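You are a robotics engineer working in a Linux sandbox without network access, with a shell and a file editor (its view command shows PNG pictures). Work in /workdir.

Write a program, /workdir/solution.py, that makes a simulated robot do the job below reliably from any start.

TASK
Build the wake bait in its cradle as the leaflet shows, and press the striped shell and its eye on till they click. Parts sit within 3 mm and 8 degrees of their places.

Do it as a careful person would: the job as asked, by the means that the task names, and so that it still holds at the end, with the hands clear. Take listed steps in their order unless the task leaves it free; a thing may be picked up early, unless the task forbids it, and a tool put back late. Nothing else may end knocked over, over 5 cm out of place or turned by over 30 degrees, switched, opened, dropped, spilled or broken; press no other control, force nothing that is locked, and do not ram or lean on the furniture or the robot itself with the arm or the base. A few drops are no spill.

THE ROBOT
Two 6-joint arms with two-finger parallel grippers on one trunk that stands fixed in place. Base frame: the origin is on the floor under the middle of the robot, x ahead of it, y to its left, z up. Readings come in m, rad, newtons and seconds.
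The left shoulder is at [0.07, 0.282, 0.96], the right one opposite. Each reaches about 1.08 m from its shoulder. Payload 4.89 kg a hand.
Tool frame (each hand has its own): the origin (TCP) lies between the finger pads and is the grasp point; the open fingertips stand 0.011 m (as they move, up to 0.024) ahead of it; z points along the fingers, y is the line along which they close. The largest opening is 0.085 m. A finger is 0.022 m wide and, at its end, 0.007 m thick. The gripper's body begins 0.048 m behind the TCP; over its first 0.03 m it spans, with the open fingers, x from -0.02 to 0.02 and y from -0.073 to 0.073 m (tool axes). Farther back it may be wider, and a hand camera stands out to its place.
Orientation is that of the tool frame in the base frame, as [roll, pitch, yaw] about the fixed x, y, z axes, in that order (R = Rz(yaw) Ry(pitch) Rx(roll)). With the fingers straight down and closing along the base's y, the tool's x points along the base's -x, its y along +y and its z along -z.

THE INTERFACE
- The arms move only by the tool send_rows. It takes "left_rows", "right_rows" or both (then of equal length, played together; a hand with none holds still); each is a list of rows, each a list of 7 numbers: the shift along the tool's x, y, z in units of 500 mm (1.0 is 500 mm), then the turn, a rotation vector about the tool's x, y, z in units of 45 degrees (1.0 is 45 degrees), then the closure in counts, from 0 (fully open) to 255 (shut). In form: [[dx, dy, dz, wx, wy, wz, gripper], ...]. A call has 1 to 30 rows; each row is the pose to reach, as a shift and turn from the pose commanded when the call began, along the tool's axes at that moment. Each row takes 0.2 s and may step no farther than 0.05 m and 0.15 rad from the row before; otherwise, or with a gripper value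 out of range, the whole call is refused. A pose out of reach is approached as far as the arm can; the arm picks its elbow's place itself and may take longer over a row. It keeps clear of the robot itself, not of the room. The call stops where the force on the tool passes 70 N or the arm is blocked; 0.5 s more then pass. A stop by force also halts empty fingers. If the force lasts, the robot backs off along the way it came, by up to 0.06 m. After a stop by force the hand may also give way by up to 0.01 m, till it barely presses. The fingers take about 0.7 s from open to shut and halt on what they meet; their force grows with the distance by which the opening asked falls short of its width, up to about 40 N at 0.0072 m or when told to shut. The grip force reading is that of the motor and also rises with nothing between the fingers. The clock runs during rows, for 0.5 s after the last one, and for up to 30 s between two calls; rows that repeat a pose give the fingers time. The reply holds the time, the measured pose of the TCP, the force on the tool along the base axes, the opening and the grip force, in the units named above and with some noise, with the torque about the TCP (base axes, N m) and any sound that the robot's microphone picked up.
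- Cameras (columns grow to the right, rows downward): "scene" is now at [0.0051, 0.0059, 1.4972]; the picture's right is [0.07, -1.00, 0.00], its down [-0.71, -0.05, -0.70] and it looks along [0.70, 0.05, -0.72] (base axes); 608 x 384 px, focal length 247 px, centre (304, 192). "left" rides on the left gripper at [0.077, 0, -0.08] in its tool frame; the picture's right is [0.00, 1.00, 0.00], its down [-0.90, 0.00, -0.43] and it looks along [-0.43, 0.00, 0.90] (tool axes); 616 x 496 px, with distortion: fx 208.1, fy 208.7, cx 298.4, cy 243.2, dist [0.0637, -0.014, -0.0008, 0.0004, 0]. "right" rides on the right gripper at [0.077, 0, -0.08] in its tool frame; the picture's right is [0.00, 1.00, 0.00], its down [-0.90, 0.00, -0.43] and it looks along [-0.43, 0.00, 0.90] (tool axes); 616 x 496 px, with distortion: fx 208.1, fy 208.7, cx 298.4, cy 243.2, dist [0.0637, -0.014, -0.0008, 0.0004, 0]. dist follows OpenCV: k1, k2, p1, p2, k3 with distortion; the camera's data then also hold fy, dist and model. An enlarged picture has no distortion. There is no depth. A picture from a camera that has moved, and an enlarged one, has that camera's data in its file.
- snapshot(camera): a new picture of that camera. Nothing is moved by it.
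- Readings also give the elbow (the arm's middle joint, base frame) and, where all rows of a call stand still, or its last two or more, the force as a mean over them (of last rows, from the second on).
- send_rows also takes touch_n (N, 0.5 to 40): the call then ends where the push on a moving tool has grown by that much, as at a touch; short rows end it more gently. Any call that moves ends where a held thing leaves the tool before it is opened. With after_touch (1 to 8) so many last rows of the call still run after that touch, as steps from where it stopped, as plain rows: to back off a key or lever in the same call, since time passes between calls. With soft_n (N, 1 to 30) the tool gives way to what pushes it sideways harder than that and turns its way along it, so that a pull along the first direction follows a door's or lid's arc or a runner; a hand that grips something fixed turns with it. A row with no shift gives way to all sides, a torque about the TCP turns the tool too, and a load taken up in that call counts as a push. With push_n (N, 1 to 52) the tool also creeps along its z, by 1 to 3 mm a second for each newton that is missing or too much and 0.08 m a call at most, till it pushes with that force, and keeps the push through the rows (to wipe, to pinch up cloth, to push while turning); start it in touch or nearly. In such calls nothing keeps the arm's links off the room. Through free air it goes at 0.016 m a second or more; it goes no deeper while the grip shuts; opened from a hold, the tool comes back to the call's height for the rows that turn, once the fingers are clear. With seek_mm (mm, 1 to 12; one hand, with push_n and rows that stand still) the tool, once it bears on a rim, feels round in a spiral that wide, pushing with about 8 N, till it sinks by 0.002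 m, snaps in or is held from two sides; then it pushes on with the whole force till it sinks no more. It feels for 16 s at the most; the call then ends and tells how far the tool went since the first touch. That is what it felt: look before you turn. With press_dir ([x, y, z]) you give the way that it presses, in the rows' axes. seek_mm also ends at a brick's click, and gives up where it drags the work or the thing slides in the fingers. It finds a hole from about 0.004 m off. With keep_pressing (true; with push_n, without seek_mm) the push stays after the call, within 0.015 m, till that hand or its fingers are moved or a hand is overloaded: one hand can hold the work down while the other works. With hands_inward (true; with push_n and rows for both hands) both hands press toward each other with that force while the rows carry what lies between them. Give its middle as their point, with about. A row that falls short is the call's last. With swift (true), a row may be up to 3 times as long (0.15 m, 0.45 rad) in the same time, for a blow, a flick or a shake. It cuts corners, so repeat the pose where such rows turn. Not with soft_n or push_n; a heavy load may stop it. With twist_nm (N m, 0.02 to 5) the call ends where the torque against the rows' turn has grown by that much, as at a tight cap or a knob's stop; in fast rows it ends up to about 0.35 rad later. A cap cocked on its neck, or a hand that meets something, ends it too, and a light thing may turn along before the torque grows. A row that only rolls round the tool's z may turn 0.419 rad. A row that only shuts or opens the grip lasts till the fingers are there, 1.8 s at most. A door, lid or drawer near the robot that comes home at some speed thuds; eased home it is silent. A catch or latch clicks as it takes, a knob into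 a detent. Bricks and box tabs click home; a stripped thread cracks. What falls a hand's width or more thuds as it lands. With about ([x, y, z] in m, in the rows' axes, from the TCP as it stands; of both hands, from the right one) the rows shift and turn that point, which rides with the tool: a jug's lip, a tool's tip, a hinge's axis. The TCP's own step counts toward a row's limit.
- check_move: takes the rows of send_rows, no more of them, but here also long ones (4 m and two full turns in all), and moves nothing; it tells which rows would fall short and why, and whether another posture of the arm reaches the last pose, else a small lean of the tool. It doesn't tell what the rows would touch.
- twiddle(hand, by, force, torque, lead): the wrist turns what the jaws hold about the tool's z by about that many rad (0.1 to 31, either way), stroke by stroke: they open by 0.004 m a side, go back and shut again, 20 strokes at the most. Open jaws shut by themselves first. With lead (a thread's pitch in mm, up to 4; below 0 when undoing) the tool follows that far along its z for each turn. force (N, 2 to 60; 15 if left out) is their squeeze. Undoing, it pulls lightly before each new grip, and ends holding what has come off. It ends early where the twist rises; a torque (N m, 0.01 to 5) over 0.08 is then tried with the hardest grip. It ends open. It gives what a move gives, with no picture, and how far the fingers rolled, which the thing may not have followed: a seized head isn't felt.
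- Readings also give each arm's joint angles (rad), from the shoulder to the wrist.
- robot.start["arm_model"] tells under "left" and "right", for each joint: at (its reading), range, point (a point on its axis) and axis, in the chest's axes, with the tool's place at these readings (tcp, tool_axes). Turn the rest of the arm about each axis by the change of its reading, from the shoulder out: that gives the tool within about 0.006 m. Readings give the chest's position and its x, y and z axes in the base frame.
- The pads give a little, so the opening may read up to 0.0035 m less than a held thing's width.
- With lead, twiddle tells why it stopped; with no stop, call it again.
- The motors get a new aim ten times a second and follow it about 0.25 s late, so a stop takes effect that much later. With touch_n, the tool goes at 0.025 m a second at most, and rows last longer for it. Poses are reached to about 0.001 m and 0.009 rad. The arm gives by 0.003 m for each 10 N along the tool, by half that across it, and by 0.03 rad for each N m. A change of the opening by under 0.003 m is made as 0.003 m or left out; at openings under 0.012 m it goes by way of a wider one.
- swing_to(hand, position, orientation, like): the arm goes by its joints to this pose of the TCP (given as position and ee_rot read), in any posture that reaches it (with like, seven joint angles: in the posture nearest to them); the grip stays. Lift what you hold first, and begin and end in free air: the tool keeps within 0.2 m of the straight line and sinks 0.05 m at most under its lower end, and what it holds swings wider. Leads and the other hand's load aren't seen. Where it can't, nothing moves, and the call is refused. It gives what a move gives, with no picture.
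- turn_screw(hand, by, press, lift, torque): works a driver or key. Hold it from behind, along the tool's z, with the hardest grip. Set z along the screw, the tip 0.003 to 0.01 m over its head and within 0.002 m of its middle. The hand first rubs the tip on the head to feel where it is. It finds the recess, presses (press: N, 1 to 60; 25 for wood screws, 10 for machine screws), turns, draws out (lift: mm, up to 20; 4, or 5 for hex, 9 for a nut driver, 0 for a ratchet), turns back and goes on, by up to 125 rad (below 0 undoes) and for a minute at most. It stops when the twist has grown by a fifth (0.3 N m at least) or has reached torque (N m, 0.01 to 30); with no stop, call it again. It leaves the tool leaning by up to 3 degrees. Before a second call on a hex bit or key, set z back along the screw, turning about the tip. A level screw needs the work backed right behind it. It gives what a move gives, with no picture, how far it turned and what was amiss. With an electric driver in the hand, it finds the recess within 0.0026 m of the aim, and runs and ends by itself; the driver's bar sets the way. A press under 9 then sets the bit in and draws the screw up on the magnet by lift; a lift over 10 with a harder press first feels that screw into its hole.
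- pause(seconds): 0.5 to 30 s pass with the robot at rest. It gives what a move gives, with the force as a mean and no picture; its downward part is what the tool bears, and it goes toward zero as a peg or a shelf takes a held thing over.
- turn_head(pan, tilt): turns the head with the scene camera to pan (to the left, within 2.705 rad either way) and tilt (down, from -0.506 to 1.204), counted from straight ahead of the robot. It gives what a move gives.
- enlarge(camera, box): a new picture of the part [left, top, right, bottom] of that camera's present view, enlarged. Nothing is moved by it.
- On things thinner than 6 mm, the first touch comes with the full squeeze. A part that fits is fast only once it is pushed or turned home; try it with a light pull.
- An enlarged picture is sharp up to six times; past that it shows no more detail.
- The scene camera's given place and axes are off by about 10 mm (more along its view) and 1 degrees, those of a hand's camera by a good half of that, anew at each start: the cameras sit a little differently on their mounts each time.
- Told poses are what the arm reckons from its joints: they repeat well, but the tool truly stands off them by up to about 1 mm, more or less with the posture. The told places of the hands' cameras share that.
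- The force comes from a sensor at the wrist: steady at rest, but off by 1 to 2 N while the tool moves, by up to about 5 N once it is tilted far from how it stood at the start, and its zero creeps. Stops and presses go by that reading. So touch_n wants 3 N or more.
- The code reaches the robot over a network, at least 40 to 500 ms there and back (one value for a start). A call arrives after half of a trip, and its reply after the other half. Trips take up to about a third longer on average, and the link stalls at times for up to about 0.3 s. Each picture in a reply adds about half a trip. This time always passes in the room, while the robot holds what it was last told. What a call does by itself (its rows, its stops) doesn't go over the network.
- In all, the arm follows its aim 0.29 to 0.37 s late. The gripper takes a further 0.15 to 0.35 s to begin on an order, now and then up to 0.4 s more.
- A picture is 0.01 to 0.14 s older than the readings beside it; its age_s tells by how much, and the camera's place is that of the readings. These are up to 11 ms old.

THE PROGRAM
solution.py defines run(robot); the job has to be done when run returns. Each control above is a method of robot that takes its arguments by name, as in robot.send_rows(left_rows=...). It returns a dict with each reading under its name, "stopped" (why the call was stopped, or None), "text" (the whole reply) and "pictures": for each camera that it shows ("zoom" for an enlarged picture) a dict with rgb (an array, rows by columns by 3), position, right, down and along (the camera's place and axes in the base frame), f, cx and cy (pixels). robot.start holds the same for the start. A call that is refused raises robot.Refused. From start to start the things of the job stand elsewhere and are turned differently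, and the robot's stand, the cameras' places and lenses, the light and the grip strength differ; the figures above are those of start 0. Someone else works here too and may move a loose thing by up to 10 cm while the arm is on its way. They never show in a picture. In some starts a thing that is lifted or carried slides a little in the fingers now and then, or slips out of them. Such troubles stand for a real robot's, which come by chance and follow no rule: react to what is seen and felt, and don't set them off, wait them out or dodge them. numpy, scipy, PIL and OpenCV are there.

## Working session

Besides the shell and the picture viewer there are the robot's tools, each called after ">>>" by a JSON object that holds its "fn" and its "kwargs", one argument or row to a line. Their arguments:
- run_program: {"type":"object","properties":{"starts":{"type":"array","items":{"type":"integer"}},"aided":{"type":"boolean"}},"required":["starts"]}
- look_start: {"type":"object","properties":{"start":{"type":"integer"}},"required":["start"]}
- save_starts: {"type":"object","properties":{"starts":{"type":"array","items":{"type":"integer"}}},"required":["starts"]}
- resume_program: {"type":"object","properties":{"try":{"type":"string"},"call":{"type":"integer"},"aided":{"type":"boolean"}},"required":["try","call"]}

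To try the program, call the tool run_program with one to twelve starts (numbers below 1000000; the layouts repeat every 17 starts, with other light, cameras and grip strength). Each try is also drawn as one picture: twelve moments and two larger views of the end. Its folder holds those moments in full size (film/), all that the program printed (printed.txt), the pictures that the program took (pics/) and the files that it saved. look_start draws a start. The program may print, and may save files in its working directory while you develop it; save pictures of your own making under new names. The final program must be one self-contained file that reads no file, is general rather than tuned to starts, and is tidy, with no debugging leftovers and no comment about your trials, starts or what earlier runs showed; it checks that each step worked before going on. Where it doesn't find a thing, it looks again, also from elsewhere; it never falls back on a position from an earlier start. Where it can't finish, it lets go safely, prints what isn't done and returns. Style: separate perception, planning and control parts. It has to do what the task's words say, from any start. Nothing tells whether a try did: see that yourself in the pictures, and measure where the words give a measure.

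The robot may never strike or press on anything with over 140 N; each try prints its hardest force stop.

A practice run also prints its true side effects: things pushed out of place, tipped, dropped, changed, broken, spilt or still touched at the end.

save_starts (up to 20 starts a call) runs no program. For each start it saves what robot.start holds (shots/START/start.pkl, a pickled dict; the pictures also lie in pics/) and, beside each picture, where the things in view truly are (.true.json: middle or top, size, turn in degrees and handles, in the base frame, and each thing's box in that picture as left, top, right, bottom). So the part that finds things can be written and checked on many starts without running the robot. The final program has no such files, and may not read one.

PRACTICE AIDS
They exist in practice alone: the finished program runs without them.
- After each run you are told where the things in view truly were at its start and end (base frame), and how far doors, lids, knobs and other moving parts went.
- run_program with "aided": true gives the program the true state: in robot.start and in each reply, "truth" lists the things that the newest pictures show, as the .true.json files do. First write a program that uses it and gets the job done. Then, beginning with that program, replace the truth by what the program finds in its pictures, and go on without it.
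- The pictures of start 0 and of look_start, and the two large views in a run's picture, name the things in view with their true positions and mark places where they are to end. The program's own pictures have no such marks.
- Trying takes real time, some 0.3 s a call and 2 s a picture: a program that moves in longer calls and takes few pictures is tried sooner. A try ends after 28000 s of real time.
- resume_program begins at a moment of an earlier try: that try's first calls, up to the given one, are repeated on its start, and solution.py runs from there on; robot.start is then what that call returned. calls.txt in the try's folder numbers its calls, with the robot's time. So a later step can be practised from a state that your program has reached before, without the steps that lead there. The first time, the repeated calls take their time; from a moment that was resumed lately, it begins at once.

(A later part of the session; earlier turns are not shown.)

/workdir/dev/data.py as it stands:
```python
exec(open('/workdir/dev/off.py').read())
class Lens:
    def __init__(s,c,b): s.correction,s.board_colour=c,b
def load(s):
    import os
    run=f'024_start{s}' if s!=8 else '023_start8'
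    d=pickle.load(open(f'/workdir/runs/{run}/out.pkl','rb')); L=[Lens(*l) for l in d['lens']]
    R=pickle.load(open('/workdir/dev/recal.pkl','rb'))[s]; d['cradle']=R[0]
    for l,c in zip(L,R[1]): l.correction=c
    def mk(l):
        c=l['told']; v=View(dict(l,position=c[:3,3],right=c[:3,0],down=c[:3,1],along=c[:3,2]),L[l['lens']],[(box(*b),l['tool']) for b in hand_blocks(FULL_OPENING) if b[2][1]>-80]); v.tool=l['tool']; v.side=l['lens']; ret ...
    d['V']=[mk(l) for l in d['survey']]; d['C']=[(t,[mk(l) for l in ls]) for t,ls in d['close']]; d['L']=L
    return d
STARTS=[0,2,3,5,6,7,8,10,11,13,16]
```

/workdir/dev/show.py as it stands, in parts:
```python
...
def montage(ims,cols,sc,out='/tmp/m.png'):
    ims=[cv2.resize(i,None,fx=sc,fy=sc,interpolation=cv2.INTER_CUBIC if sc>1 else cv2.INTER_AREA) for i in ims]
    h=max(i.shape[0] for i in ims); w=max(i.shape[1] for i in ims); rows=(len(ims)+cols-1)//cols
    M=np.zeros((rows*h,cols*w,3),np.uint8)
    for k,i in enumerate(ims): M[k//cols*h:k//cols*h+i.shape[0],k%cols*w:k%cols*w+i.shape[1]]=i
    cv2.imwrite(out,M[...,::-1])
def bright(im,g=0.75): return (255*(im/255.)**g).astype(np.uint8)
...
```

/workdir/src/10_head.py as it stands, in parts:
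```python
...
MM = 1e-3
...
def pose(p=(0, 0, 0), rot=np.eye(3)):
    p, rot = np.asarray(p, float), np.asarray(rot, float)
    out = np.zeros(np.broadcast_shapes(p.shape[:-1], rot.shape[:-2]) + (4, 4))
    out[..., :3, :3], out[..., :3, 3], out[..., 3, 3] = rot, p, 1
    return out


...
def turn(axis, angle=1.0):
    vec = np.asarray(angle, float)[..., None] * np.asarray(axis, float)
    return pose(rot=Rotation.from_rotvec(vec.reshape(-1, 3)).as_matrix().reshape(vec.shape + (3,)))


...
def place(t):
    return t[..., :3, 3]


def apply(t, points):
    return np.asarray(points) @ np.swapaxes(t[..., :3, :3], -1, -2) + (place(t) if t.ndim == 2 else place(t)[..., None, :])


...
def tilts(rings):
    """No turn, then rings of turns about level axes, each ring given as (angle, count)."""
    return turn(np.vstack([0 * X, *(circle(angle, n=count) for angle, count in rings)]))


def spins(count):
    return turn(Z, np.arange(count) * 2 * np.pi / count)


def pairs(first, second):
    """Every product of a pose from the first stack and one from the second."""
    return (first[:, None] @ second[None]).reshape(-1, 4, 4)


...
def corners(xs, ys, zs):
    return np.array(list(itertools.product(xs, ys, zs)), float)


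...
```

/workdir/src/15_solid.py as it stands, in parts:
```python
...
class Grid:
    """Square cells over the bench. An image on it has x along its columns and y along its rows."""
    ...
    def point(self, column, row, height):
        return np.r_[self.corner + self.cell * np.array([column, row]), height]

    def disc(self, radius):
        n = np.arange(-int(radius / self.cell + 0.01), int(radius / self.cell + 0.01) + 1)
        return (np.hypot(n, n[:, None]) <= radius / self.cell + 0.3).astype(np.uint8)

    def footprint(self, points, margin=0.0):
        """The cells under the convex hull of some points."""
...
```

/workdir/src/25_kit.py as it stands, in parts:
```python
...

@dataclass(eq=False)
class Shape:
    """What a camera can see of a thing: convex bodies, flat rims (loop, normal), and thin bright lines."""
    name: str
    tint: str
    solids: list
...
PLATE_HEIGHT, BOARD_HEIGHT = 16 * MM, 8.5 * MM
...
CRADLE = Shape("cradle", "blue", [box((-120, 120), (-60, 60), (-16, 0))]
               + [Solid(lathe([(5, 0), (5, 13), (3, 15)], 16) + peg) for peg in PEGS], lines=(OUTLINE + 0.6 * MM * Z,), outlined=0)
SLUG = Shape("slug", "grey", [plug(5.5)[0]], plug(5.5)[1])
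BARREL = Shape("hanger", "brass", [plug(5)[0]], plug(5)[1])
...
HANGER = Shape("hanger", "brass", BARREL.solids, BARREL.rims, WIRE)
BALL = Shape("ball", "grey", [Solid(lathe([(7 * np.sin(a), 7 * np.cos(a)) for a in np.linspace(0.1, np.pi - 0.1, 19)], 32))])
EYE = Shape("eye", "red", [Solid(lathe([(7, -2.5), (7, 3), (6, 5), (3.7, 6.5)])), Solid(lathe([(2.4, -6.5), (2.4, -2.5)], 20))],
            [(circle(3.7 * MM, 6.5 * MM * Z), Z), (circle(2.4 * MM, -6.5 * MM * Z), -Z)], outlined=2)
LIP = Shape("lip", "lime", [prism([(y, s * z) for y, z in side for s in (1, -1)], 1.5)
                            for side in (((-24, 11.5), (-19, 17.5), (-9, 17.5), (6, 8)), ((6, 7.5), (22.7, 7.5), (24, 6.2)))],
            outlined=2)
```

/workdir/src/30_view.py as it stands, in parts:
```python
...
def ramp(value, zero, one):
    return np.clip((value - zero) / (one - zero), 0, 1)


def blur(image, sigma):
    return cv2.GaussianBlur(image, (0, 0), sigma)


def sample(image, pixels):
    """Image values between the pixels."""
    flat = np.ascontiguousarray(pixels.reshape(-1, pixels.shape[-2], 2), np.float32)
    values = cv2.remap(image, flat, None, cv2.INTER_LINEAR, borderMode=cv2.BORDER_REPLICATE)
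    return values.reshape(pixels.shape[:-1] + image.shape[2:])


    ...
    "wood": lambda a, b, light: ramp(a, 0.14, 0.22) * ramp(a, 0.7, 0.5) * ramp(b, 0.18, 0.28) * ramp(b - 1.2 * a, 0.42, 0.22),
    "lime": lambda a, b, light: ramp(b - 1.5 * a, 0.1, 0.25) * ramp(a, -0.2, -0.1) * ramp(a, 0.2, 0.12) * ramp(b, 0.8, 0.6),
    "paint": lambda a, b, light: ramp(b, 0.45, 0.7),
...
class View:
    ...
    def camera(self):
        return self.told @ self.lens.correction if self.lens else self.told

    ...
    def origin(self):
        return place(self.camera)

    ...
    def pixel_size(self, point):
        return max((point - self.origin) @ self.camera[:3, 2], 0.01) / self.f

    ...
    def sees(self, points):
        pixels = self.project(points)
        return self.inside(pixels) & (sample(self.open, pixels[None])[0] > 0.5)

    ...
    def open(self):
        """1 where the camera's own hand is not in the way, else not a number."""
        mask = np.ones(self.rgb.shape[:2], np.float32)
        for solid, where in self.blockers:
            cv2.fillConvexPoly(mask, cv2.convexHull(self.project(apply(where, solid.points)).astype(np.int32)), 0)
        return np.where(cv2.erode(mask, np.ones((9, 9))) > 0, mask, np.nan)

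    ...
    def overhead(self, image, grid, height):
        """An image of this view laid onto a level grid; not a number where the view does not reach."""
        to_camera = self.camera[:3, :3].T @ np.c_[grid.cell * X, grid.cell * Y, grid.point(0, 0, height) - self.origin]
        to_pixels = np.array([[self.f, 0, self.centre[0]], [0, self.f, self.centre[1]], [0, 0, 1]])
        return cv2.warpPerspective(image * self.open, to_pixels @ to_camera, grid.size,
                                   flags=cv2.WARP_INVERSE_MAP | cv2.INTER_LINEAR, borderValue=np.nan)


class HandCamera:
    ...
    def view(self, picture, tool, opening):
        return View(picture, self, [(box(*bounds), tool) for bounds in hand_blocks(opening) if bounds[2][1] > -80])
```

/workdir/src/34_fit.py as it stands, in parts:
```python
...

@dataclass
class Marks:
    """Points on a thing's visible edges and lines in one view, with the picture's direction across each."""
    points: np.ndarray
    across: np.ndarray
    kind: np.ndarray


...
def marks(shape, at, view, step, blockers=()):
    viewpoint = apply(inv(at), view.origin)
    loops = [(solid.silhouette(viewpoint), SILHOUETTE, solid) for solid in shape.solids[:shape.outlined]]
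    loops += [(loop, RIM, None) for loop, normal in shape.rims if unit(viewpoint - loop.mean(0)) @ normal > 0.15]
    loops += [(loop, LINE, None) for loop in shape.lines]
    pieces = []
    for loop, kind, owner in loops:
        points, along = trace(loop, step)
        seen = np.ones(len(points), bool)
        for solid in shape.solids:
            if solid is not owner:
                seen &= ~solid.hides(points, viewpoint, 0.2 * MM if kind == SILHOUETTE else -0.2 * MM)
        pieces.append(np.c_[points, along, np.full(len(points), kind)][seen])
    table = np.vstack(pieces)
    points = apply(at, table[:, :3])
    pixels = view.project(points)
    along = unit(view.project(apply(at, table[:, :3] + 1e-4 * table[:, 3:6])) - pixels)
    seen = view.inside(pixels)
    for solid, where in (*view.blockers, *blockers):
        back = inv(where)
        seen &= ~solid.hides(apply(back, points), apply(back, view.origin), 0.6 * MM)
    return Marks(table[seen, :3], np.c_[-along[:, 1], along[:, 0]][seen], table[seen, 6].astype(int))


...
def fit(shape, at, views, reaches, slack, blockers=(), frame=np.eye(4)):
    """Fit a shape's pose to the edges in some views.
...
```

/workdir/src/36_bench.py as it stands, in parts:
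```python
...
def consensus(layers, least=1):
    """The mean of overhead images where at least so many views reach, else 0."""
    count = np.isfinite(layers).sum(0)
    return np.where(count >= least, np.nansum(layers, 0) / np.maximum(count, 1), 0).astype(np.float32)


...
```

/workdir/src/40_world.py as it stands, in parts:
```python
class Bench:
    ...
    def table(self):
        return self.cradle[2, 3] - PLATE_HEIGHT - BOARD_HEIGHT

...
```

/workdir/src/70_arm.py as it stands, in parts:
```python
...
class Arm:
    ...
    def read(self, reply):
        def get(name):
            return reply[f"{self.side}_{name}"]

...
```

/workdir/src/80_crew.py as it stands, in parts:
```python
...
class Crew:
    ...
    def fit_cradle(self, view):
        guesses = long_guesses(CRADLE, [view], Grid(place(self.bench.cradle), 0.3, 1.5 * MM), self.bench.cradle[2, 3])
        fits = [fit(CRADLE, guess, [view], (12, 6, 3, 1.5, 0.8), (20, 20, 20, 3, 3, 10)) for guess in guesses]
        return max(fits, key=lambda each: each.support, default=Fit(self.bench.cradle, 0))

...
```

View /tmp/m.png

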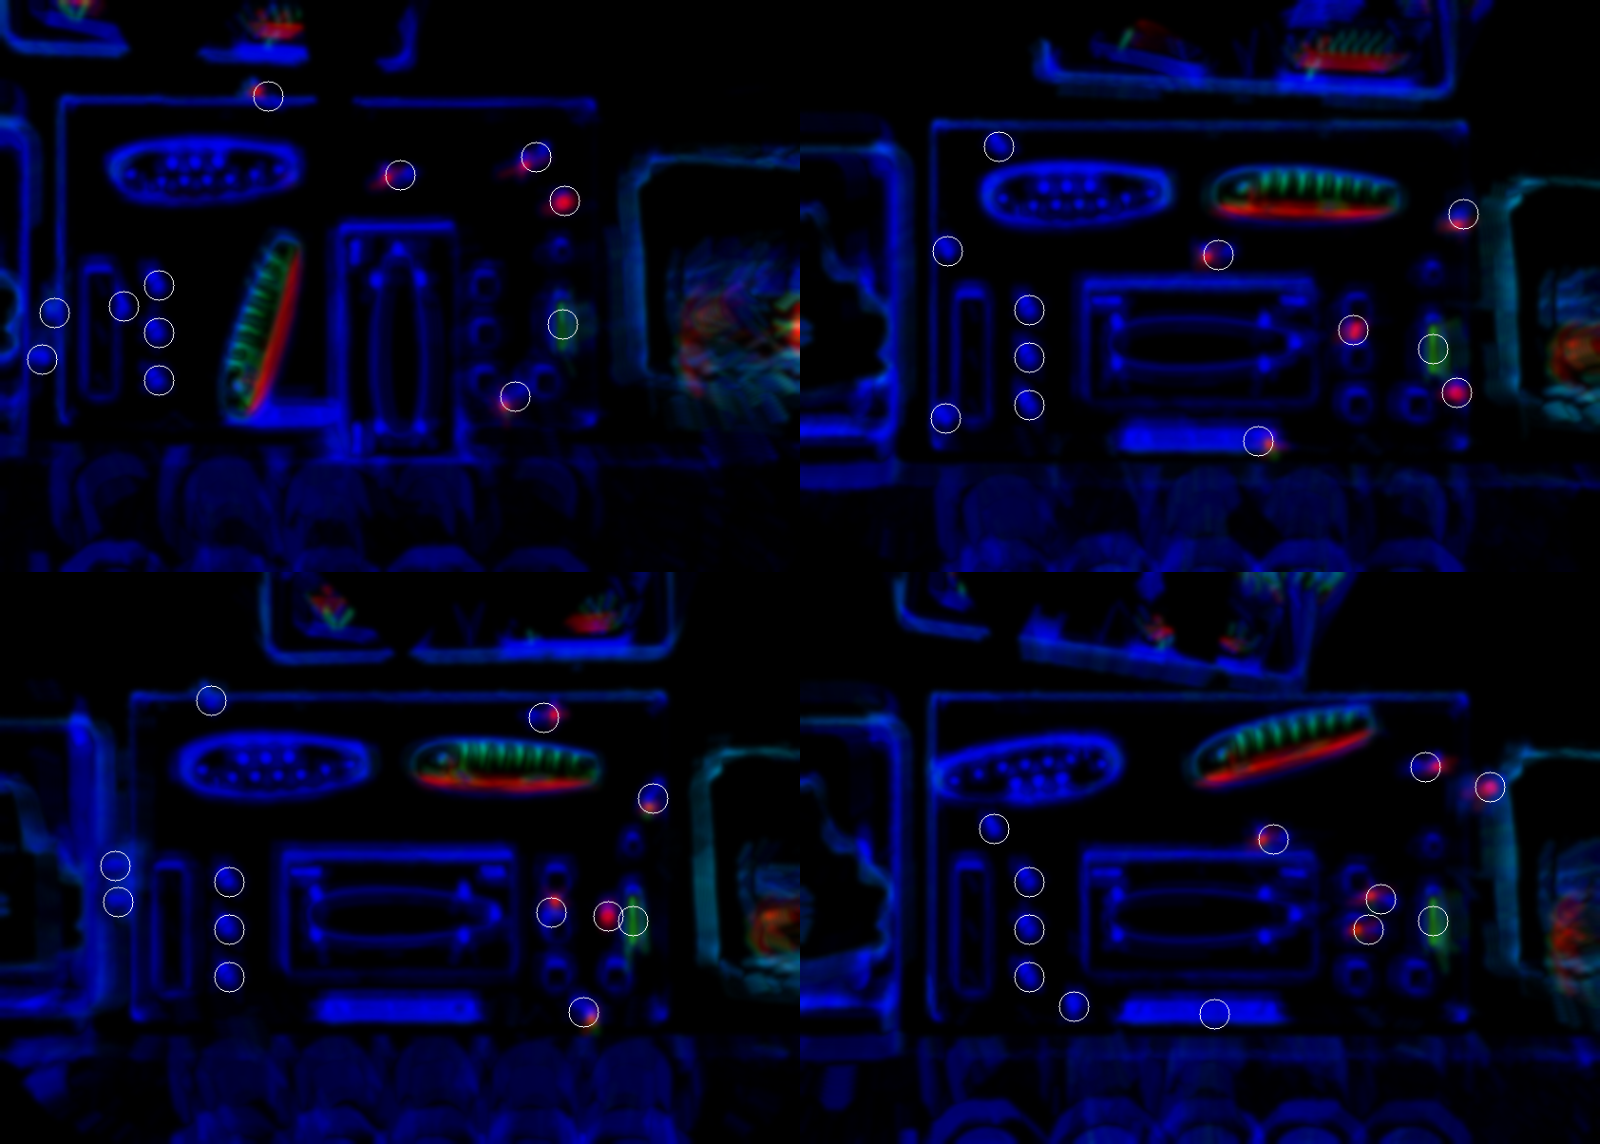

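```bash
cd /workdir; python3 - <<'E'
p='src/30_view.py'; s=open(p).read()
s=s.replace('''        return cv2.warpPerspective(image * self.open, to_pixels @ to_camera, grid.size,
                                   flags=cv2.WARP_INVERSE_MAP | cv2.INTER_LINEAR, borderValue=np.nan)''','''        return cv2.warpPerspective((image.T * self.open.T).T, to_pixels @ to_camera, grid.size,
                                   flags=cv2.WARP_INVERSE_MAP | cv2.INTER_LINEAR, borderValue=[np.nan] * 3)''')
open(p,'w').write(s)
E
cat > src/38_parts.py <<'E'
# ======================================================================================
# Perception: the small parts
# ======================================================================================

class Sheet:
    """A view laid onto a level grid, with its edges as vectors of twice their angle."""

    def __init__(self, view, grid, height):
        self.view, self.grid, self.height = view, grid, height
        smoothing = 0.4 * grid.cell / view.pixel_size(view.origin * [1, 1, 0] + height * Z + 0.1 * view.camera[:3, 2] * [1, 1, 0])
        colour = view.overhead(np.log(blur(view.soft, max(smoothing, 0.3)) + 20), grid, height)
        dx, dy = (cv2.Sobel(colour, cv2.CV_32F, *order) / 8 for order in ((1, 0), (0, 1)))
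        edges = np.dstack([(dx * dx - dy * dy).sum(2), (2 * dx * dy).sum(2)])
        self.reached = np.isfinite(edges[..., 0])
        self.edges = np.nan_to_num(edges / (np.hypot(edges[..., :1], edges[..., 1:]) + 0.04 ** 2))

    def cells(self, points):
        """Where points appear on the sheet."""
        rays = points - self.view.origin
        return self.grid.cells(self.view.origin + rays * (self.height - self.view.origin[2]) / rays[..., 2:])

    def lifted(self, image, height):
        """An image on the sheet as it would lie at another height."""
        corner, step = self.cells(np.array([self.grid.point(0, 0, height), self.grid.point(1, 1, height)]))
        return cv2.warpAffine(image, np.c_[np.diag(step - corner), corner], self.grid.size,
                              flags=cv2.WARP_INVERSE_MAP | cv2.INTER_LINEAR, borderValue=np.nan)

    def roundness(self, radius):
        """How far the edges around each cell run in a circle of about this radius."""
        n = np.arange(-12 * MM, 12.1 * MM, self.grid.cell)
        angle, ring = np.arctan2(n[:, None], n), np.exp(-0.5 * ((np.hypot(n, n[:, None]) - radius) / (1.5 * MM)) ** 2)
        return sum(cv2.filter2D(self.edges[..., i], -1, ring * wave(2 * angle) / ring.sum()) for i, wave in enumerate((np.cos, np.sin)))

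    def match(self, shape, at, offsets):
        """How well the shape's marks meet edges, for its pose shifted by each offset."""
        found = marks(shape, at, self.view, 1.5 * MM)
        if len(found.points) < 8:
            return np.full(len(offsets), np.nan)
        cells = self.cells(apply(at, found.points))
        along = self.cells(apply(at, found.points + 1e-4 * found.along)) - cells
        angle = 2 * np.arctan2(along[:, 0], -along[:, 1])
        edges = sample(self.edges, cells + (self.cells(place(at) + offsets) - self.cells(place(at)))[:, None])
        return (edges[..., 0] @ np.cos(angle) + edges[..., 1] @ np.sin(angle)) / len(angle)


def spots(shape, sheets, heights, allowed, count):
    """The likeliest places for a small part, from its colour and its roundness in all the sheets."""
    grid, cues = sheets[0].grid, []
    for sheet in sheets:
        tint = blur(np.nan_to_num(sheet.view.overhead(sheet.view.tint(shape.tint), grid, sheet.height)), 2 * MM / grid.cell)
        cue = tint * (sheet.roundness(shape.radius).clip(0) if shape.radius else 1)
        cues.append(np.where(sheet.reached, cue, np.nan).astype(np.float32))
    layers = np.array([consensus([sheet.lifted(cue, height) for sheet, cue in zip(sheets, cues)], 2) for height in heights])
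    best = layers.max(0) * allowed
    rows, columns = np.nonzero((best == cv2.dilate(best, grid.disc(7 * MM))) & (best > 0.03))
    order = np.argsort(-best[rows, columns])[:count]
    return [(grid.point(column, row, heights[layers[:, row, column].argmax()]),best[row,column]) for row, column in zip(rows[order], columns[order])]
E
python3 - <<'E'
p='/workdir/src/34_fit.py'; s=open(p).read()
s=s.replace("    points: np.ndarray\n    across","    points: np.ndarray\n    along: np.ndarray\n    across").replace("Marks(table[seen, :3], ","Marks(table[seen, :3], table[seen, 3:6], ").replace("with the picture's direction across each.","with the edge's direction and the picture's direction across it.")
open(p,'w').write(s)
E
cat > /tmp/a.py <<'E'
exec(open('/workdir/dev/data.py').read())
SLUG.radius=5.5*MM; BALL.radius=7*MM; BARREL.radius=5*MM; EYE.radius=6.5*MM; LIP.radius=0
for s in STARTS:
    d=load(s); C=d['cradle']; B=np.array([t['centre'] for t in d['truth'] if 'lip' in t['name']][0]); g=Grid(B+[0.05,0.245,0],(0.23,0.34),1*MM); z=C[2,3]-PLATE_HEIGHT-BOARD_HEIGHT; t0=time.time()
    S=[Sheet(v,g,z+0.018) for v in d['V']]; ok=~g.footprint(apply(C,CRADLE.solids[0].points))
    for t in d['truth']:
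        if 'shell' in t['name']: ok&=~g.footprint(apply(pose(t['centre'])@turn(Z,np.radians(t['yaw'])),corners((-.095,.095),(-.024,.024),(0,))))
    print(s)
    for sh,nm in((SLUG,'slug'),(BALL,'rattle'),(BARREL,'hanger'),(EYE,'eye'),(LIP,'lip')):
        P=spots(sh,S,z+np.arange(6,36,3)*MM,ok,14); T=[t for t in d['truth'] if nm in t['name']]; o=[]
        for p,sc in P:
            e=[np.linalg.norm((p-t['centre'])[:2]) for t in T]; i=np.argmin(e)
            o.append(f'[{sc:.2f} {e[i]*1e3:.0f} {(p[2]-T[i]["centre"][2])*1e3:.0f}]' if e[i]<(0.017 if nm in('hanger','lip') else .008) else f'{sc:.2f}')
        print('  ',nm,len(T),' '.join(o))
    print('   t %.1f'%(time.time()-t0))
E
python3 /tmp/a.py
```

```text
0
   slug 3 [0.59 1 10] 0.57 0.54 0.49 0.48 0.43 0.43 0.38 0.38 [0.37 1 7] 0.37 0.35 0.35 0.31
   rattle 3 [0.53 1 1] [0.49 1 4] [0.42 1 1] 0.42 0.41 0.41 0.39 0.37 0.36 0.36 0.35 0.29 0.28 0.28
   hanger 4 [0.67 14 7] [0.61 12 6] [0.56 14 7] [0.49 15 7] 0.09 0.08 0.06
   eye 1 [0.51 2 0]
   lip 1 [0.77 1 6] 0.40 0.39 0.38 0.38 0.37 0.36 0.36 0.35 0.35 0.35 0.35 0.34 0.34
   t 3.7
2
   slug 3 0.62 [0.58 3 -8] 0.57 0.57 [0.51 0 10] [0.47 0 10] 0.46 0.45 0.42 0.41 0.40 0.39 0.36 0.33
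   rattle 3 [0.56 1 1] 0.56 0.54 [0.50 1 1] [0.50 1 1] 0.45 0.40 0.38 0.37 0.37 0.36 0.34 0.33 0.32
   hanger 4 [0.68 12 7] [0.65 15 6] [0.51 13 7] [0.40 12 10] 0.18 [0.13 9 -12] 0.05
   eye 1 [0.47 1 -0] 0.11 0.05
   lip 1 [0.90 11 6] 0.45 0.43 0.42 0.41 0.41 0.41 0.40 0.39 0.38 0.38 0.38 0.37 0.37
   t 3.2
3
   slug 3 0.52 0.50 0.49 0.44 [0.44 2 -12] [0.37 1 9] 0.36 0.36 0.34 0.33 0.32 0.32 0.29 0.29
   rattle 3 0.49 [0.49 1 0] [0.47 1 0] [0.47 1 3] 0.41 0.39 0.38 0.38 0.36 0.36 0.35 0.32 0.29 0.28
   hanger 4 [0.55 13 6] [0.33 13 1] [0.29 11 1] [0.29 15 1] [0.27 14 1] [0.27 14 1] [0.22 14 1] [0.15 1 22] 0.12 0.10 0.06 0.04
   eye 1 [0.39 3 -1]
   lip 1 0.83 0.50 0.47 0.45 0.44 0.41 0.40 0.40 0.39 0.38 0.37 0.37 0.37 0.36
   t 3.4
5
   slug 3 0.62 [0.61 2 9] 0.59 [0.54 4 -9] 0.53 0.51 0.48 [0.45 3 -9] 0.41 0.40 0.39 0.38 0.37 0.37
   rattle 3 [0.56 1 3] 0.54 [0.52 1 3] [0.50 1 3] 0.50 0.47 0.47 0.42 0.42 0.41 0.41 0.40 0.38 0.37
   hanger 4 [0.65 11 6] [0.55 13 9] [0.53 12 7] [0.48 13 6] [0.12 13 -12] 0.11 0.05
   eye 1 [0.46 1 5]
   lip 1 [0.86 9 5] 0.61 0.52 0.48 0.44 0.43 0.43 0.41 0.41 0.40 0.39 0.39 0.39 0.39
   t 2.9
6
   slug 3 0.58 0.56 [0.52 2 9] 0.52 [0.49 1 9] [0.48 1 12] 0.44 [0.41 7 -9] 0.38 0.36 0.36 0.36 0.34 0.33
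   rattle 3 [0.53 1 3] [0.51 1 3] [0.46 2 3] 0.46 0.43 0.41 0.41 0.40 0.39 0.39 0.39 0.39 0.38 0.37
   hanger 4 [0.61 12 9] [0.60 13 9] [0.42 13 9] [0.36 6 -8] 0.11 0.09 [0.09 8 -12]
   eye 1 [0.46 2 -4]
   lip 1 0.86 [0.85 7 5] 0.66 0.58 0.58 0.55 0.55 0.54 0.54 0.54 0.54 0.54 0.53 0.52
   t 3.2
7
   slug 3 0.57 0.53 0.53 0.49 [0.47 2 10] 0.46 [0.45 1 10] 0.40 0.39 0.37 0.36 0.36 0.35 0.34
   rattle 3 [0.52 2 1] [0.50 1 4] 0.49 [0.49 2 1] 0.42 0.41 0.41 0.40 0.40 0.40 0.40 0.40 0.36 0.34
   hanger 4 [0.67 13 7] [0.64 11 7] [0.53 10 10] [0.24 12 2] [0.21 13 2] 0.17 0.11 0.10 0.06
   eye 1 [0.45 2 -0] 0.10
   lip 1 [0.85 4 6] 0.84 [0.77 12 6] 0.46 0.45 0.45 0.42 0.42 0.40 0.38 0.38 0.36 0.36 0.36
   t 2.8
8
   slug 3 0.59 0.58 0.52 0.46 0.42 [0.39 2 -13] 0.37 0.35 0.35 0.35 0.35 0.34 0.34 0.34
   rattle 3 [0.55 1 2] [0.54 1 2] [0.50 0 2] 0.43 0.42 0.40 0.40 0.39 0.39 0.39 0.39 0.38 0.34 0.33
   hanger 4 [0.67 12 5] [0.62 13 5] [0.57 11 5] [0.40 12 8]
   eye 1 [0.45 1 -2]
   lip 1 0.81 0.66 0.60 0.58 0.58 0.56 0.56 0.52 0.52 0.50 0.49 0.49 0.49 0.49
   t 3.1
10
   slug 3 0.62 0.61 [0.59 1 10] 0.57 [0.57 1 -11] [0.53 1 10] 0.50 0.44 0.41 0.38 0.38 0.37 0.36 0.36
   rattle 3 [0.57 0 4] [0.55 0 4] [0.53 0 4] 0.50 0.47 0.43 0.43 0.41 0.40 0.38 0.38 0.38 0.37 0.36
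   hanger 4 [0.65 13 7] [0.62 12 10] [0.62 12 10] [0.45 13 10] [0.11 11 16] 0.10 0.10 0.09 0.09 0.06
   eye 1 [0.68 2 -0]
   lip 1 0.85 0.51 0.47 0.47 0.46 0.44 0.43 0.42 0.42 0.42 0.41 0.38 0.37 0.37
   t 3.1
11
   slug 3 0.61 0.60 [0.54 0 6] 0.52 0.48 0.48 0.46 [0.44 1 6] 0.37 0.36 0.36 0.36 0.35 0.34
   rattle 3 [0.57 0 3] [0.56 0 -0] 0.48 [0.47 1 3] 0.44 0.43 0.42 0.42 0.42 0.40 0.40 0.39 0.38 0.37
   hanger 4 [0.65 12 6] [0.61 12 6] [0.49 12 6] [0.28 13 1] [0.25 12 1] 0.12 0.11 0.10 0.07 0.07 [0.05 17 28] [0.05 7 28]
   eye 1 [0.36 1 2]
   lip 1 0.88 0.50 0.47 0.47 0.44 0.43 0.42 0.42 0.41 0.41 0.41 0.39 0.39 0.39
   t 3.2
13
   slug 3 0.61 0.59 0.58 [0.56 4 -12] 0.51 [0.44 0 -9] 0.43 0.41 0.41 0.39 0.38 0.38 0.35 0.34
   rattle 3 [0.56 1 -0] [0.54 1 -0] [0.53 2 -0] 0.49 0.49 0.43 0.42 0.41 0.40 0.38 0.38 0.33 0.32 0.30
   hanger 4 [0.66 13 6] [0.53 11 9] [0.46 11 9] [0.44 11 7] 0.13 [0.10 8 -20] 0.08
   eye 1 [0.59 2 -1] 0.18 0.14 0.10
   lip 1 0.85 [0.80 7 5] 0.51 0.48 0.47 0.45 0.41 0.41 0.41 0.40 0.40 0.39 0.39 0.39
   t 3.1
16
   slug 3 0.56 0.54 0.54 [0.53 2 7] [0.50 5 -8] 0.41 [0.38 5 -8] 0.34 0.33 0.33 0.33 0.32 0.31 0.30
   rattle 3 [0.51 1 1] [0.51 2 1] [0.49 1 1] 0.48 0.44 0.41 0.39 0.37 0.36 0.35 0.35 0.33 0.33 0.29
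   hanger 4 [0.51 14 10] [0.47 15 6] [0.37 12 7] [0.34 13 7] 0.15 [0.14 16 -8] 0.10 [0.07 16 16] 0.04 0.04
   eye 1 [0.40 2 3]
   lip 1 0.78 [0.78 4 6] [0.74 9 6] 0.57 0.54 0.53 0.53 0.53 0.51 0.51 0.50 0.50 0.50 0.50
   t 3.3
```

```bash
cd /workdir; cat > /tmp/a.py <<'E'
exec(open('/workdir/dev/data.py').read())
ims=[]
for s in (0,3,6,8,13,16):
    d=load(s)
    for t,V in d['C']:
        if 'lip' in t['name']:
            ims+=[bright(v.rgb) for v in V]+[np.dstack([(V[1].tint(n)*255).astype(np.uint8) for n in('wood','lime','brass')])]; print(t)
montage(ims,4,0.5)
E
python3 /tmp/a.py
```

```text
{'name': 'diving lip', 'centre': [0.73, -0.22, 0.768], 'size': [0.003, 0.048, 0.035], 'yaw': -90.0, 'tilt': 0, 'foot_top_z': [0.751, 0.786]}
{'name': 'diving lip', 'centre': [0.73, -0.22, 0.768], 'size': [0.003, 0.048, 0.035], 'yaw': -90.0, 'tilt': 0, 'foot_top_z': [0.751, 0.786]}
{'name': 'diving lip', 'centre': [0.78, -0.22, 0.768], 'size': [0.003, 0.048, 0.035], 'yaw': -90.0, 'tilt': 0, 'foot_top_z': [0.751, 0.786]}
{'name': 'diving lip', 'centre': [0.78, -0.12, 0.768], 'size': [0.003, 0.048, 0.035], 'yaw': -90.0, 'tilt': 0, 'foot_top_z': [0.751, 0.786]}
{'name': 'diving lip', 'centre': [0.73, -0.22, 0.768], 'size': [0.003, 0.048, 0.035], 'yaw': -90.0, 'tilt': 0, 'foot_top_z': [0.751, 0.786]}
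{'name': 'diving lip', 'centre': [0.83, -0.22, 0.768], 'size': [0.003, 0.048, 0.035], 'yaw': -90.0, 'tilt': 0, 'foot_top_z': [0.751, 0.786]}
```

View /tmp/m.png

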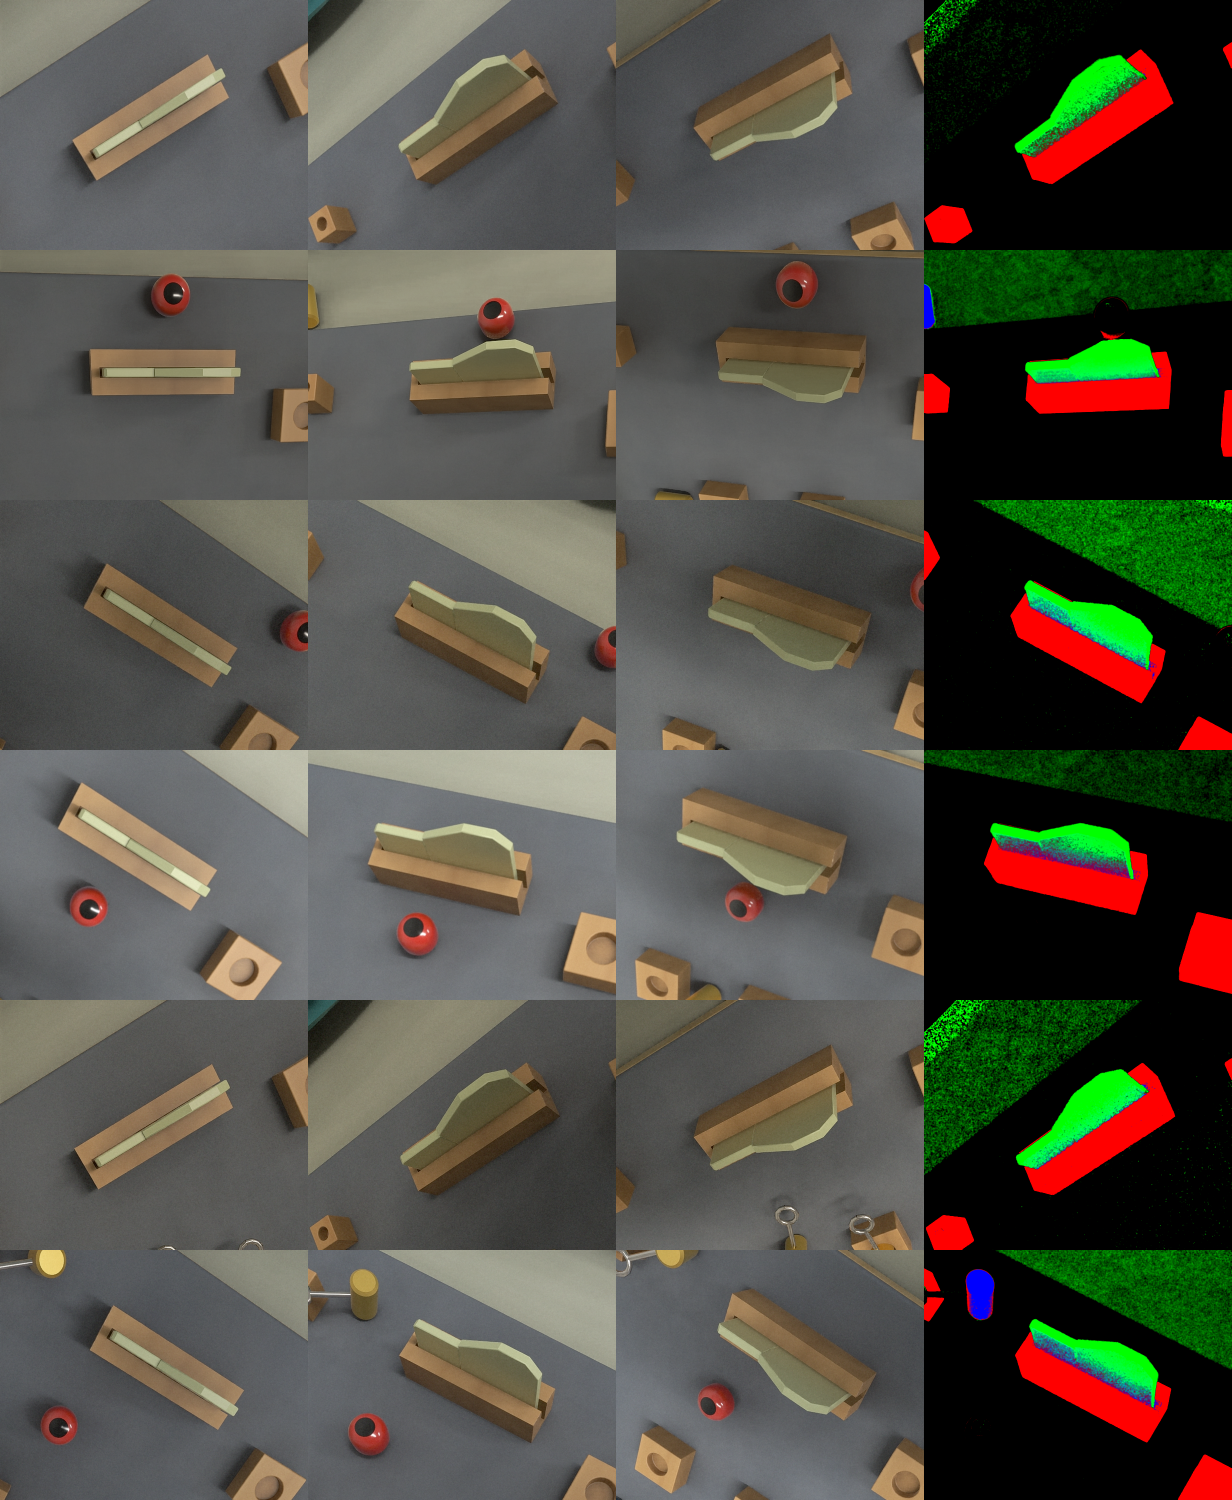

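```bash
cd /workdir; python3 - <<'E'
p='src/30_view.py'; s=open(p).read()
s=s.replace('ramp(b - 1.5 * a, 0.1, 0.25)','ramp(b - 1.5 * a, 0.16, 0.27)')
open(p,'w').write(s)
p='src/34_fit.py'; s=open(p).read()
s=s.replace('''@dataclass
class Fit:
    """A fitted pose, with the share of its marks that the pictures bear out."""
    pose''','''@dataclass(eq=False)
class Fit:
    """A thing's fitted pose, with the share of its marks that the pictures bear out."""
    shape: Shape
    pose''').replace('Fit(at, ','Fit(shape, at, ')
open(p,'w').write(s)
p='src/80_crew.py'; s=open(p).read()
s=s.replace('Fit(self.bench.cradle, 0)','Fit(CRADLE, self.bench.cradle, 0)')
open(p,'w').write(s)
E
cat > src/38_parts.py <<'E'
# ======================================================================================
# Perception: the small parts
# ======================================================================================

class Sheet:
    """A view laid onto a level grid, with its edges as vectors of twice their angle."""

    def __init__(self, view, grid, height):
        self.view, self.grid, self.height = view, grid, height
        smoothing = 0.4 * grid.cell * view.f / (view.origin[2] - height)
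        colour = view.overhead(np.log(blur(view.soft, max(smoothing, 0.3)) + 20), grid, height)
        dx, dy = (cv2.Sobel(colour, cv2.CV_32F, *order) / 8 for order in ((1, 0), (0, 1)))
        edges = np.dstack([(dx * dx - dy * dy).sum(2), (2 * dx * dy).sum(2)])
        self.reached = np.isfinite(edges[..., 0])
        self.edges = blur(np.nan_to_num(edges / (np.hypot(edges[..., :1], edges[..., 1:]) + 0.04 ** 2)), 0.7)

    def cells(self, points):
        """Where points appear on the sheet."""
        rays = points - self.view.origin
        return self.grid.cells(self.view.origin + rays * (self.height - self.view.origin[2]) / rays[..., 2:])

    def lifted(self, image, height):
        """An image on the sheet as it would lie at another height."""
        corner, step = self.cells(np.array([self.grid.point(0, 0, height), self.grid.point(1, 1, height)]))
        return cv2.warpAffine(image, np.c_[np.diag(step - corner), corner], self.grid.size,
                              flags=cv2.WARP_INVERSE_MAP | cv2.INTER_LINEAR, borderValue=np.nan)

    @functools.cached_property
    def roundness(self):
        """How far the edges run round each cell like those of a small part, on all sides alike."""
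        n = np.arange(-12 * MM, 12.1 * MM, self.grid.cell)
        angle, ring = np.arctan2(n[:, None], n), np.exp(-0.5 * ((np.hypot(n, n[:, None]) - 6 * MM) / (2 * MM)) ** 2)
        around, *lopsided = (sum(cv2.filter2D(self.edges[..., i], -1, side * wave(2 * angle) * ring / ring.sum())
                                 for i, wave in enumerate((np.cos, np.sin))) for side in (1, np.cos(angle), np.sin(angle)))
        return (around - np.hypot(*lopsided)).clip(0)

    def match(self, shape, at, offsets):
        """How well the shape's marks meet edges, for its pose shifted by each offset."""
        found = marks(shape, at, self.view, 1.5 * MM)
        if len(found.points) < 8:
            return np.zeros(len(offsets))
        cells = self.cells(apply(at, found.points))
        along = self.cells(apply(at, found.points + 1e-4 * found.along)) - cells
        angle = 2 * np.arctan2(along[:, 0], -along[:, 1])
        edges = sample(self.edges, cells + (self.cells(place(at) + offsets) - self.cells(place(at)))[:, None])
        return (edges[..., 0] @ np.cos(angle) + edges[..., 1] @ np.sin(angle)) / len(angle)


def spots(tint, sheets, heights, allowed):
    """The places where all sheets show something small of this colour, the clearest first."""
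    grid, cues = sheets[0].grid, []
    for sheet in sheets:
        colour = np.nan_to_num(sheet.view.overhead(sheet.view.tint(tint), grid, sheet.height))
        cue = blur(colour, 5 * MM / grid.cell) if tint == LIP.tint else blur(colour, 2 * MM / grid.cell) * sheet.roundness
        cues.append(np.where(sheet.reached, cue, np.nan).astype(np.float32))
    layers = np.array([consensus([sheet.lifted(cue, height) for sheet, cue in zip(sheets, cues)], 2) for height in heights])
    best = layers.max(0) * allowed
    rows, columns = np.nonzero((best == cv2.dilate(best, grid.disc(7 * MM))) & (best > 0.03))
    order = np.argsort(-best[rows, columns])
    return [(grid.point(column, row, heights[layers[:, row, column].argmax()]),best[row,column]) for row, column in zip(rows[order], columns[order])]


PLUG_RESTS = tilts(((0.45, 8), (0.9, 12), (1.3, 14), (np.pi / 2, 24)))[:-12]
RESTS = {
    SLUG: PLUG_RESTS, BARREL: PLUG_RESTS, BALL: tilts(()),
    EYE: pairs(tilts(((0.5, 6), (1.0, 10), (1.4, 12))), turn(X, [0, np.pi])),
    LIP: pairs(spins(36), turn(Y, [0, np.pi / 2])),
}


def recognise(shape, sheets, spot, floor):
    """The best pose for a small part near a spot."""
    sheets = sorted((sheet for sheet in sheets if sheet.view.sees(spot[None])[0]),
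                    key=lambda sheet: np.linalg.norm(sheet.view.origin - spot))[:5]
    body = BARREL if shape is HANGER else shape
    across = np.linspace(-1, 1, 15) * 14 * MM if shape is LIP else np.linspace(-1, 1, 7) * 4.5 * MM
    offsets = corners(across, across, np.linspace(-14, 12, 14) * MM)
    scores = []
    for rest in RESTS[body]:
        lowest = spot[2] + offsets[:, 2] + apply(rest, body.solids[0].points)[:, 2].min()
        scores.append(sum(sheet.match(body, pose(spot) @ rest, offsets) for sheet in sheets) * (lowest > floor - 2 * MM))
    rest, offset = np.unravel_index(np.argmax(scores), np.shape(scores))
    views = [sheet.view for sheet in sheets]
    found = fit(body, pose(spot + offsets[offset]) @ RESTS[body][rest], views, (2, 1.2, 0.7), (3, 3, 3, 20, 20, 20))
    if shape is HANGER:
        wires = found.pose @ spins(60)
        scores = [sum(sheet.match(HANGER, at, np.zeros((1, 3)))[0] for sheet in sheets) for at in wires]
        found = fit(HANGER, wires[np.argmax(scores)], views, (2, 1.2, 0.7), (3, 3, 3, 20, 20, 20))
    found.match=np.mean([sheet.match(shape,found.pose,np.zeros((1,3)))[0] for sheet in sheets])
    return found
E
cat > /tmp/a.py <<'E'
exec(open('/workdir/dev/data.py').read())
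for s in STARTS:
    d=load(s); C=d['cradle']; B=np.array([t['centre'] for t in d['truth'] if 'lip' in t['name']][0]); g=Grid(B+[0.05,0.245,0],(0.23,0.34),1*MM); z=C[2,3]-PLATE_HEIGHT-BOARD_HEIGHT; t0=time.time()
    S=[Sheet(v,g,z+0.018) for v in d['V']]; ok=~g.footprint(apply(C,CRADLE.solids[0].points))
    for t in d['truth']:
        if 'shell' in t['name']: ok&=~g.footprint(apply(pose(t['centre'])@turn(Z,np.radians(t['yaw'])),corners((-.095,.095),(-.026,.026),(0,))))
    print(s)
    for sh,nm,K in((SLUG,'slug',12),(BALL,'rattle',12),(HANGER,'hanger',7),(EYE,'eye',2),(LIP,'lip',3)):
        P=spots(sh.tint,S,z+np.arange(6,36,3)*MM,ok)[:K]; T=[t for t in d['truth'] if nm in t['name']]; o=[]
        for p,sc in P:
            f=recognise(sh,S,p,z); p=apply(f.pose,[0.012*(sh is HANGER),0,0])
            e=[np.linalg.norm((p-t['centre'])) for t in T]; i=np.argmin(e); tl=np.degrees(np.arccos(f.pose[2,2])); tt=T[i].get('tilt',0)
            r=f'{sc*100:.0f}/{f.match*100:.0f}/{f.support*100:.0f}'
            o.append(f'[{r} e{e[i]*1e3:.0f} t{tl:.0f}:{tt:.0f}]' if e[i]<.008 else r)
        print('  ',nm,len(T),' '.join(o))
    print('   t %.1f'%(time.time()-t0))
E
python3 /tmp/a.py
```

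```text
0
   slug 3 42/44/57 [38/54/65 e1 t1:0] 38/47/55 36/44/65 33/40/70 31/45/58 30/41/69 25/36/46 22/38/52 21/36/54 19/32/57 [18/50/67 e3 t18:0]
   rattle 3 [42/57/51 e3 t8:0] 38/41/39 [38/52/45 e3 t10:0] 36/45/68 33/44/66 [31/49/60 e3 t4:0] 30/41/57 25/36/45 22/33/49 21/32/42 19/21/33 18/40/47
   hanger 4 [42/53/64 e2 t4:3] [37/60/75 e2 t2:0] [29/61/85 e3 t0:0] [27/65/83 e2 t2:0] 7/18/27 4/19/24
   eye 1 [40/77/74 e2 t2:0] 5/16/14
   lip 1 [42/55/64 e4 t3:0] 14/53/42 12/51/36
   t 17.8
2
   slug 3 45/49/59 [42/56/49 e3 t21:0] 40/44/62 40/43/53 38/42/50 [34/60/65 e1 t5:0] 31/38/74 30/38/63 29/37/65 28/35/71 28/36/76 26/38/73
   rattle 3 [45/57/54 e2 t15:0] 42/59/40 [40/57/54 e2 t14:0] [40/50/61 e1 t3:0] 38/59/54 34/35/45 31/41/63 30/44/65 29/33/50 28/44/52 28/37/64 26/39/65
   hanger 4 [47/62/85 e1 t1:0] [38/57/79 e1 t20:18] [31/56/79 e1 t0:0] 13/50/52 6/14/18
   eye 1 [36/73/76 e1 t12:0] 5/21/46
   lip 1 [55/58/66 e2 t1:0] [45/55/66 e2 t1:0] 18/32/47
   t 17.9
3
   slug 3 39/46/51 38/45/58 35/33/56 [35/47/61 e3 t2:0] 33/45/64 28/39/75 28/39/67 26/39/74 26/36/73 23/38/69 20/53/57 19/43/31
   rattle 3 [39/49/67 e1 t4:0] [38/52/63 e2 t0:0] [35/48/48 e2 t5:0] 35/47/56 33/43/55 28/43/64 28/47/66 26/44/59 26/42/69 23/35/71 20/71/74 19/42/49
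   hanger 4 [33/62/67 e1 t4:0] 12/56/61 9/43/59 [5/54/57 e3 t87:90]
   eye 1 [29/64/73 e3 t7:0]
   lip 1 45/55/51 17/37/35 14/42/46
   t 17.7
5
   slug 3 48/57/67 45/44/61 38/47/46 [37/62/70 e3 t23:0] 37/40/63 36/39/64 35/48/65 [33/49/61 e1 t3:0] 33/37/64 31/41/61 29/40/78 28/43/63
   rattle 3 [48/55/66 e2 t2:0] [45/53/66 e1 t2:0] 38/52/54 37/35/48 [37/48/64 e1 t2:0] 36/44/81 35/48/75 33/50/45 33/42/79 31/38/50 29/43/63 28/36/70
   hanger 4 [37/58/80 e2 t1:0] [30/54/77 e1 t2:0] [26/52/74 e1 t4:0] [20/59/79 e1 t2:0] 7/15/28 6/16/28
   eye 1 [33/60/63 e1 t9:90]
   lip 1 [57/64/72 e1 t2:0] 20/46/43 18/54/29
   t 16.9
6
   slug 3 43/48/67 40/45/57 34/51/70 34/35/53 [32/55/72 e2 t1:0] 30/39/65 [30/47/69 e2 t1:0] 30/42/64 [29/50/59 e1 t18:0] 29/39/75 26/41/58 26/42/78
   rattle 3 [43/55/62 e2 t7:0] [40/52/56 e1 t3:0] [34/46/51 e3 t3:0] 34/41/56 32/39/48 30/47/71 30/38/52 30/39/66 29/42/52 29/37/74 26/42/69 26/45/59
   hanger 4 [33/59/74 e1 t2:0] [32/49/58 e2 t5:0] [15/47/67 e2 t2:0] 14/39/50 6/13/14 6/14/22 5/18/29
   eye 1 [33/73/75 e1 t4:0] 6/13/23
   lip 1 [59/56/62 e4 t1:0] 24/43/39 22/49/51
   t 20.9
7
   slug 3 43/46/59 38/41/63 37/47/60 36/46/75 [32/56/70 e2 t1:0] 32/39/77 31/41/72 30/45/57 29/44/77 28/36/73 [26/57/66 e3 t26:0] 26/40/62
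   rattle 3 [43/54/59 e2 t2:0] [38/48/57 e3 t2:0] [37/53/54 e3 t6:0] 36/45/76 32/46/45 32/39/66 31/41/60 30/42/70 29/45/74 28/45/70 26/36/50 26/27/41
   hanger 4 [44/62/82 e2 t3:0] [38/61/72 e1 t1:0] [31/63/75 e2 t0:0] [10/51/73 e3 t86:90] 7/14/27 6/25/34 5/13/22
   eye 1 [36/76/84 e2 t6:0] 7/15/31
   lip 1 [56/56/65 e3 t4:0] 40/60/55 16/39/28
   t 20.1
8
   slug 3 45/44/60 44/48/60 39/46/53 35/45/67 30/36/70 29/41/64 29/44/69 28/43/58 [28/45/59 e2 t5:0] 25/38/60 23/38/68 22/37/66
   rattle 3 [45/55/51 e1 t5:0] [44/54/53 e1 t7:0] [39/51/46 e1 t1:0] 35/43/59 30/45/59 29/44/68 29/47/55 28/47/56 28/41/43 25/25/43 23/35/64 22/34/58
   hanger 4 [39/59/73 e2 t1:0] [37/59/71 e2 t2:0] [35/62/67 e2 t10:11] [14/55/79 e1 t3:0] [5/28/36 e7 t20:0]
   eye 1 [34/73/65 e1 t5:0]
   lip 1 [47/59/65 e1 t0:0] 25/39/39 20/57/53
   t 16.9
10
   slug 3 47/45/62 46/44/63 41/44/61 38/45/74 [38/62/76 e1 t1:0] [38/59/56 e3 t22:0] [35/52/61 e2 t24:0] 31/42/74 30/37/68 29/40/91 28/43/75 26/35/75
   rattle 3 [47/53/56 e2 t3:0] [46/49/37 e7 t3:0] [41/47/55 e2 t5:0] 38/45/82 38/50/33 38/40/54 35/41/61 31/49/68 30/43/62 29/41/80 28/43/72 26/42/76
   hanger 4 [39/62/78 e3 t3:0] [35/68/85 e1 t1:0] [34/64/83 e1 t1:0] [25/57/72 e2 t3:0] 7/15/34 7/21/30 5/18/29
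   eye 1 [60/79/60 e2 t5:180]
   lip 1 [53/59/81 e1 t2:0] 17/41/41 15/36/25
   t 18.8
11
   slug 3 47/44/60 46/46/55 36/43/63 36/38/69 [35/50/68 e1 t1:0] 32/40/73 31/34/69 31/39/90 30/38/83 27/37/53 [25/49/67 e1 t2:0] 22/41/23
   rattle 3 [47/58/47 e3 t7:0] [46/54/56 e1 t3:0] [36/46/57 e2 t1:0] 36/46/76 35/42/60 32/51/70 31/44/55 31/41/57 30/48/57 27/24/28 25/42/55 22/46/50
   hanger 4 [36/68/82 e1 t1:0] [31/62/76 e2 t1:0] [28/61/79 e1 t2:0] [10/48/59 e0 t86:90] 7/17/21 4/12/21 3/15/26
   eye 1 [26/66/77 e0 t3:0]
   lip 1 [60/56/52 e5 t1:0] 18/38/33 17/38/41
   t 18.2
13
   slug 3 48/50/63 46/47/55 43/51/66 [39/59/60 e2 t22:0] 38/41/67 [31/56/75 e2 t3:0] 31/39/74 29/39/84 29/35/73 26/38/80 23/37/67 23/31/53
   rattle 3 [48/58/75 e2 t2:0] [46/54/67 e2 t2:0] [43/52/76 e3 t4:0] 39/53/44 38/45/77 31/47/42 31/50/66 29/40/76 29/47/61 26/37/68 23/24/44 23/22/48
   hanger 4 [39/59/82 e1 t2:0] [28/66/74 e2 t2:0] [22/57/74 e1 t2:0] [20/55/75 e2 t1:0] 8/15/28 4/18/16 3/9/25
   eye 1 [49/71/64 e3 t9:180] 16/27/32
   lip 1 [54/56/64 e6 t3:0] 17/52/53 16/42/35
   t 19.5
16
   slug 3 43/41/48 42/41/51 42/45/69 [38/52/64 e2 t3:0] [37/40/52 e8 t23:0] 30/43/65 27/36/64 [27/38/43 e8 t50:0] 26/39/60 26/39/74 24/40/76 22/37/72
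   rattle 3 [43/53/58 e2 t7:0] [42/49/62 e2 t2:0] [42/51/57 e2 t2:0] 38/50/40 37/45/42 30/43/55 27/42/59 27/38/45 26/39/64 26/39/56 24/36/60 22/32/63
   hanger 4 [31/47/49 e3 t8:0] [22/40/40 e4 t3:16] [22/40/46 e1 t5:0] [17/48/50 e2 t3:0] 5/20/31 4/12/24
   eye 1 [30/63/53 e2 t4:0]
   lip 1 [54/54/49 e6 t3:0] 24/43/40 23/45/42
   t 18.8
```

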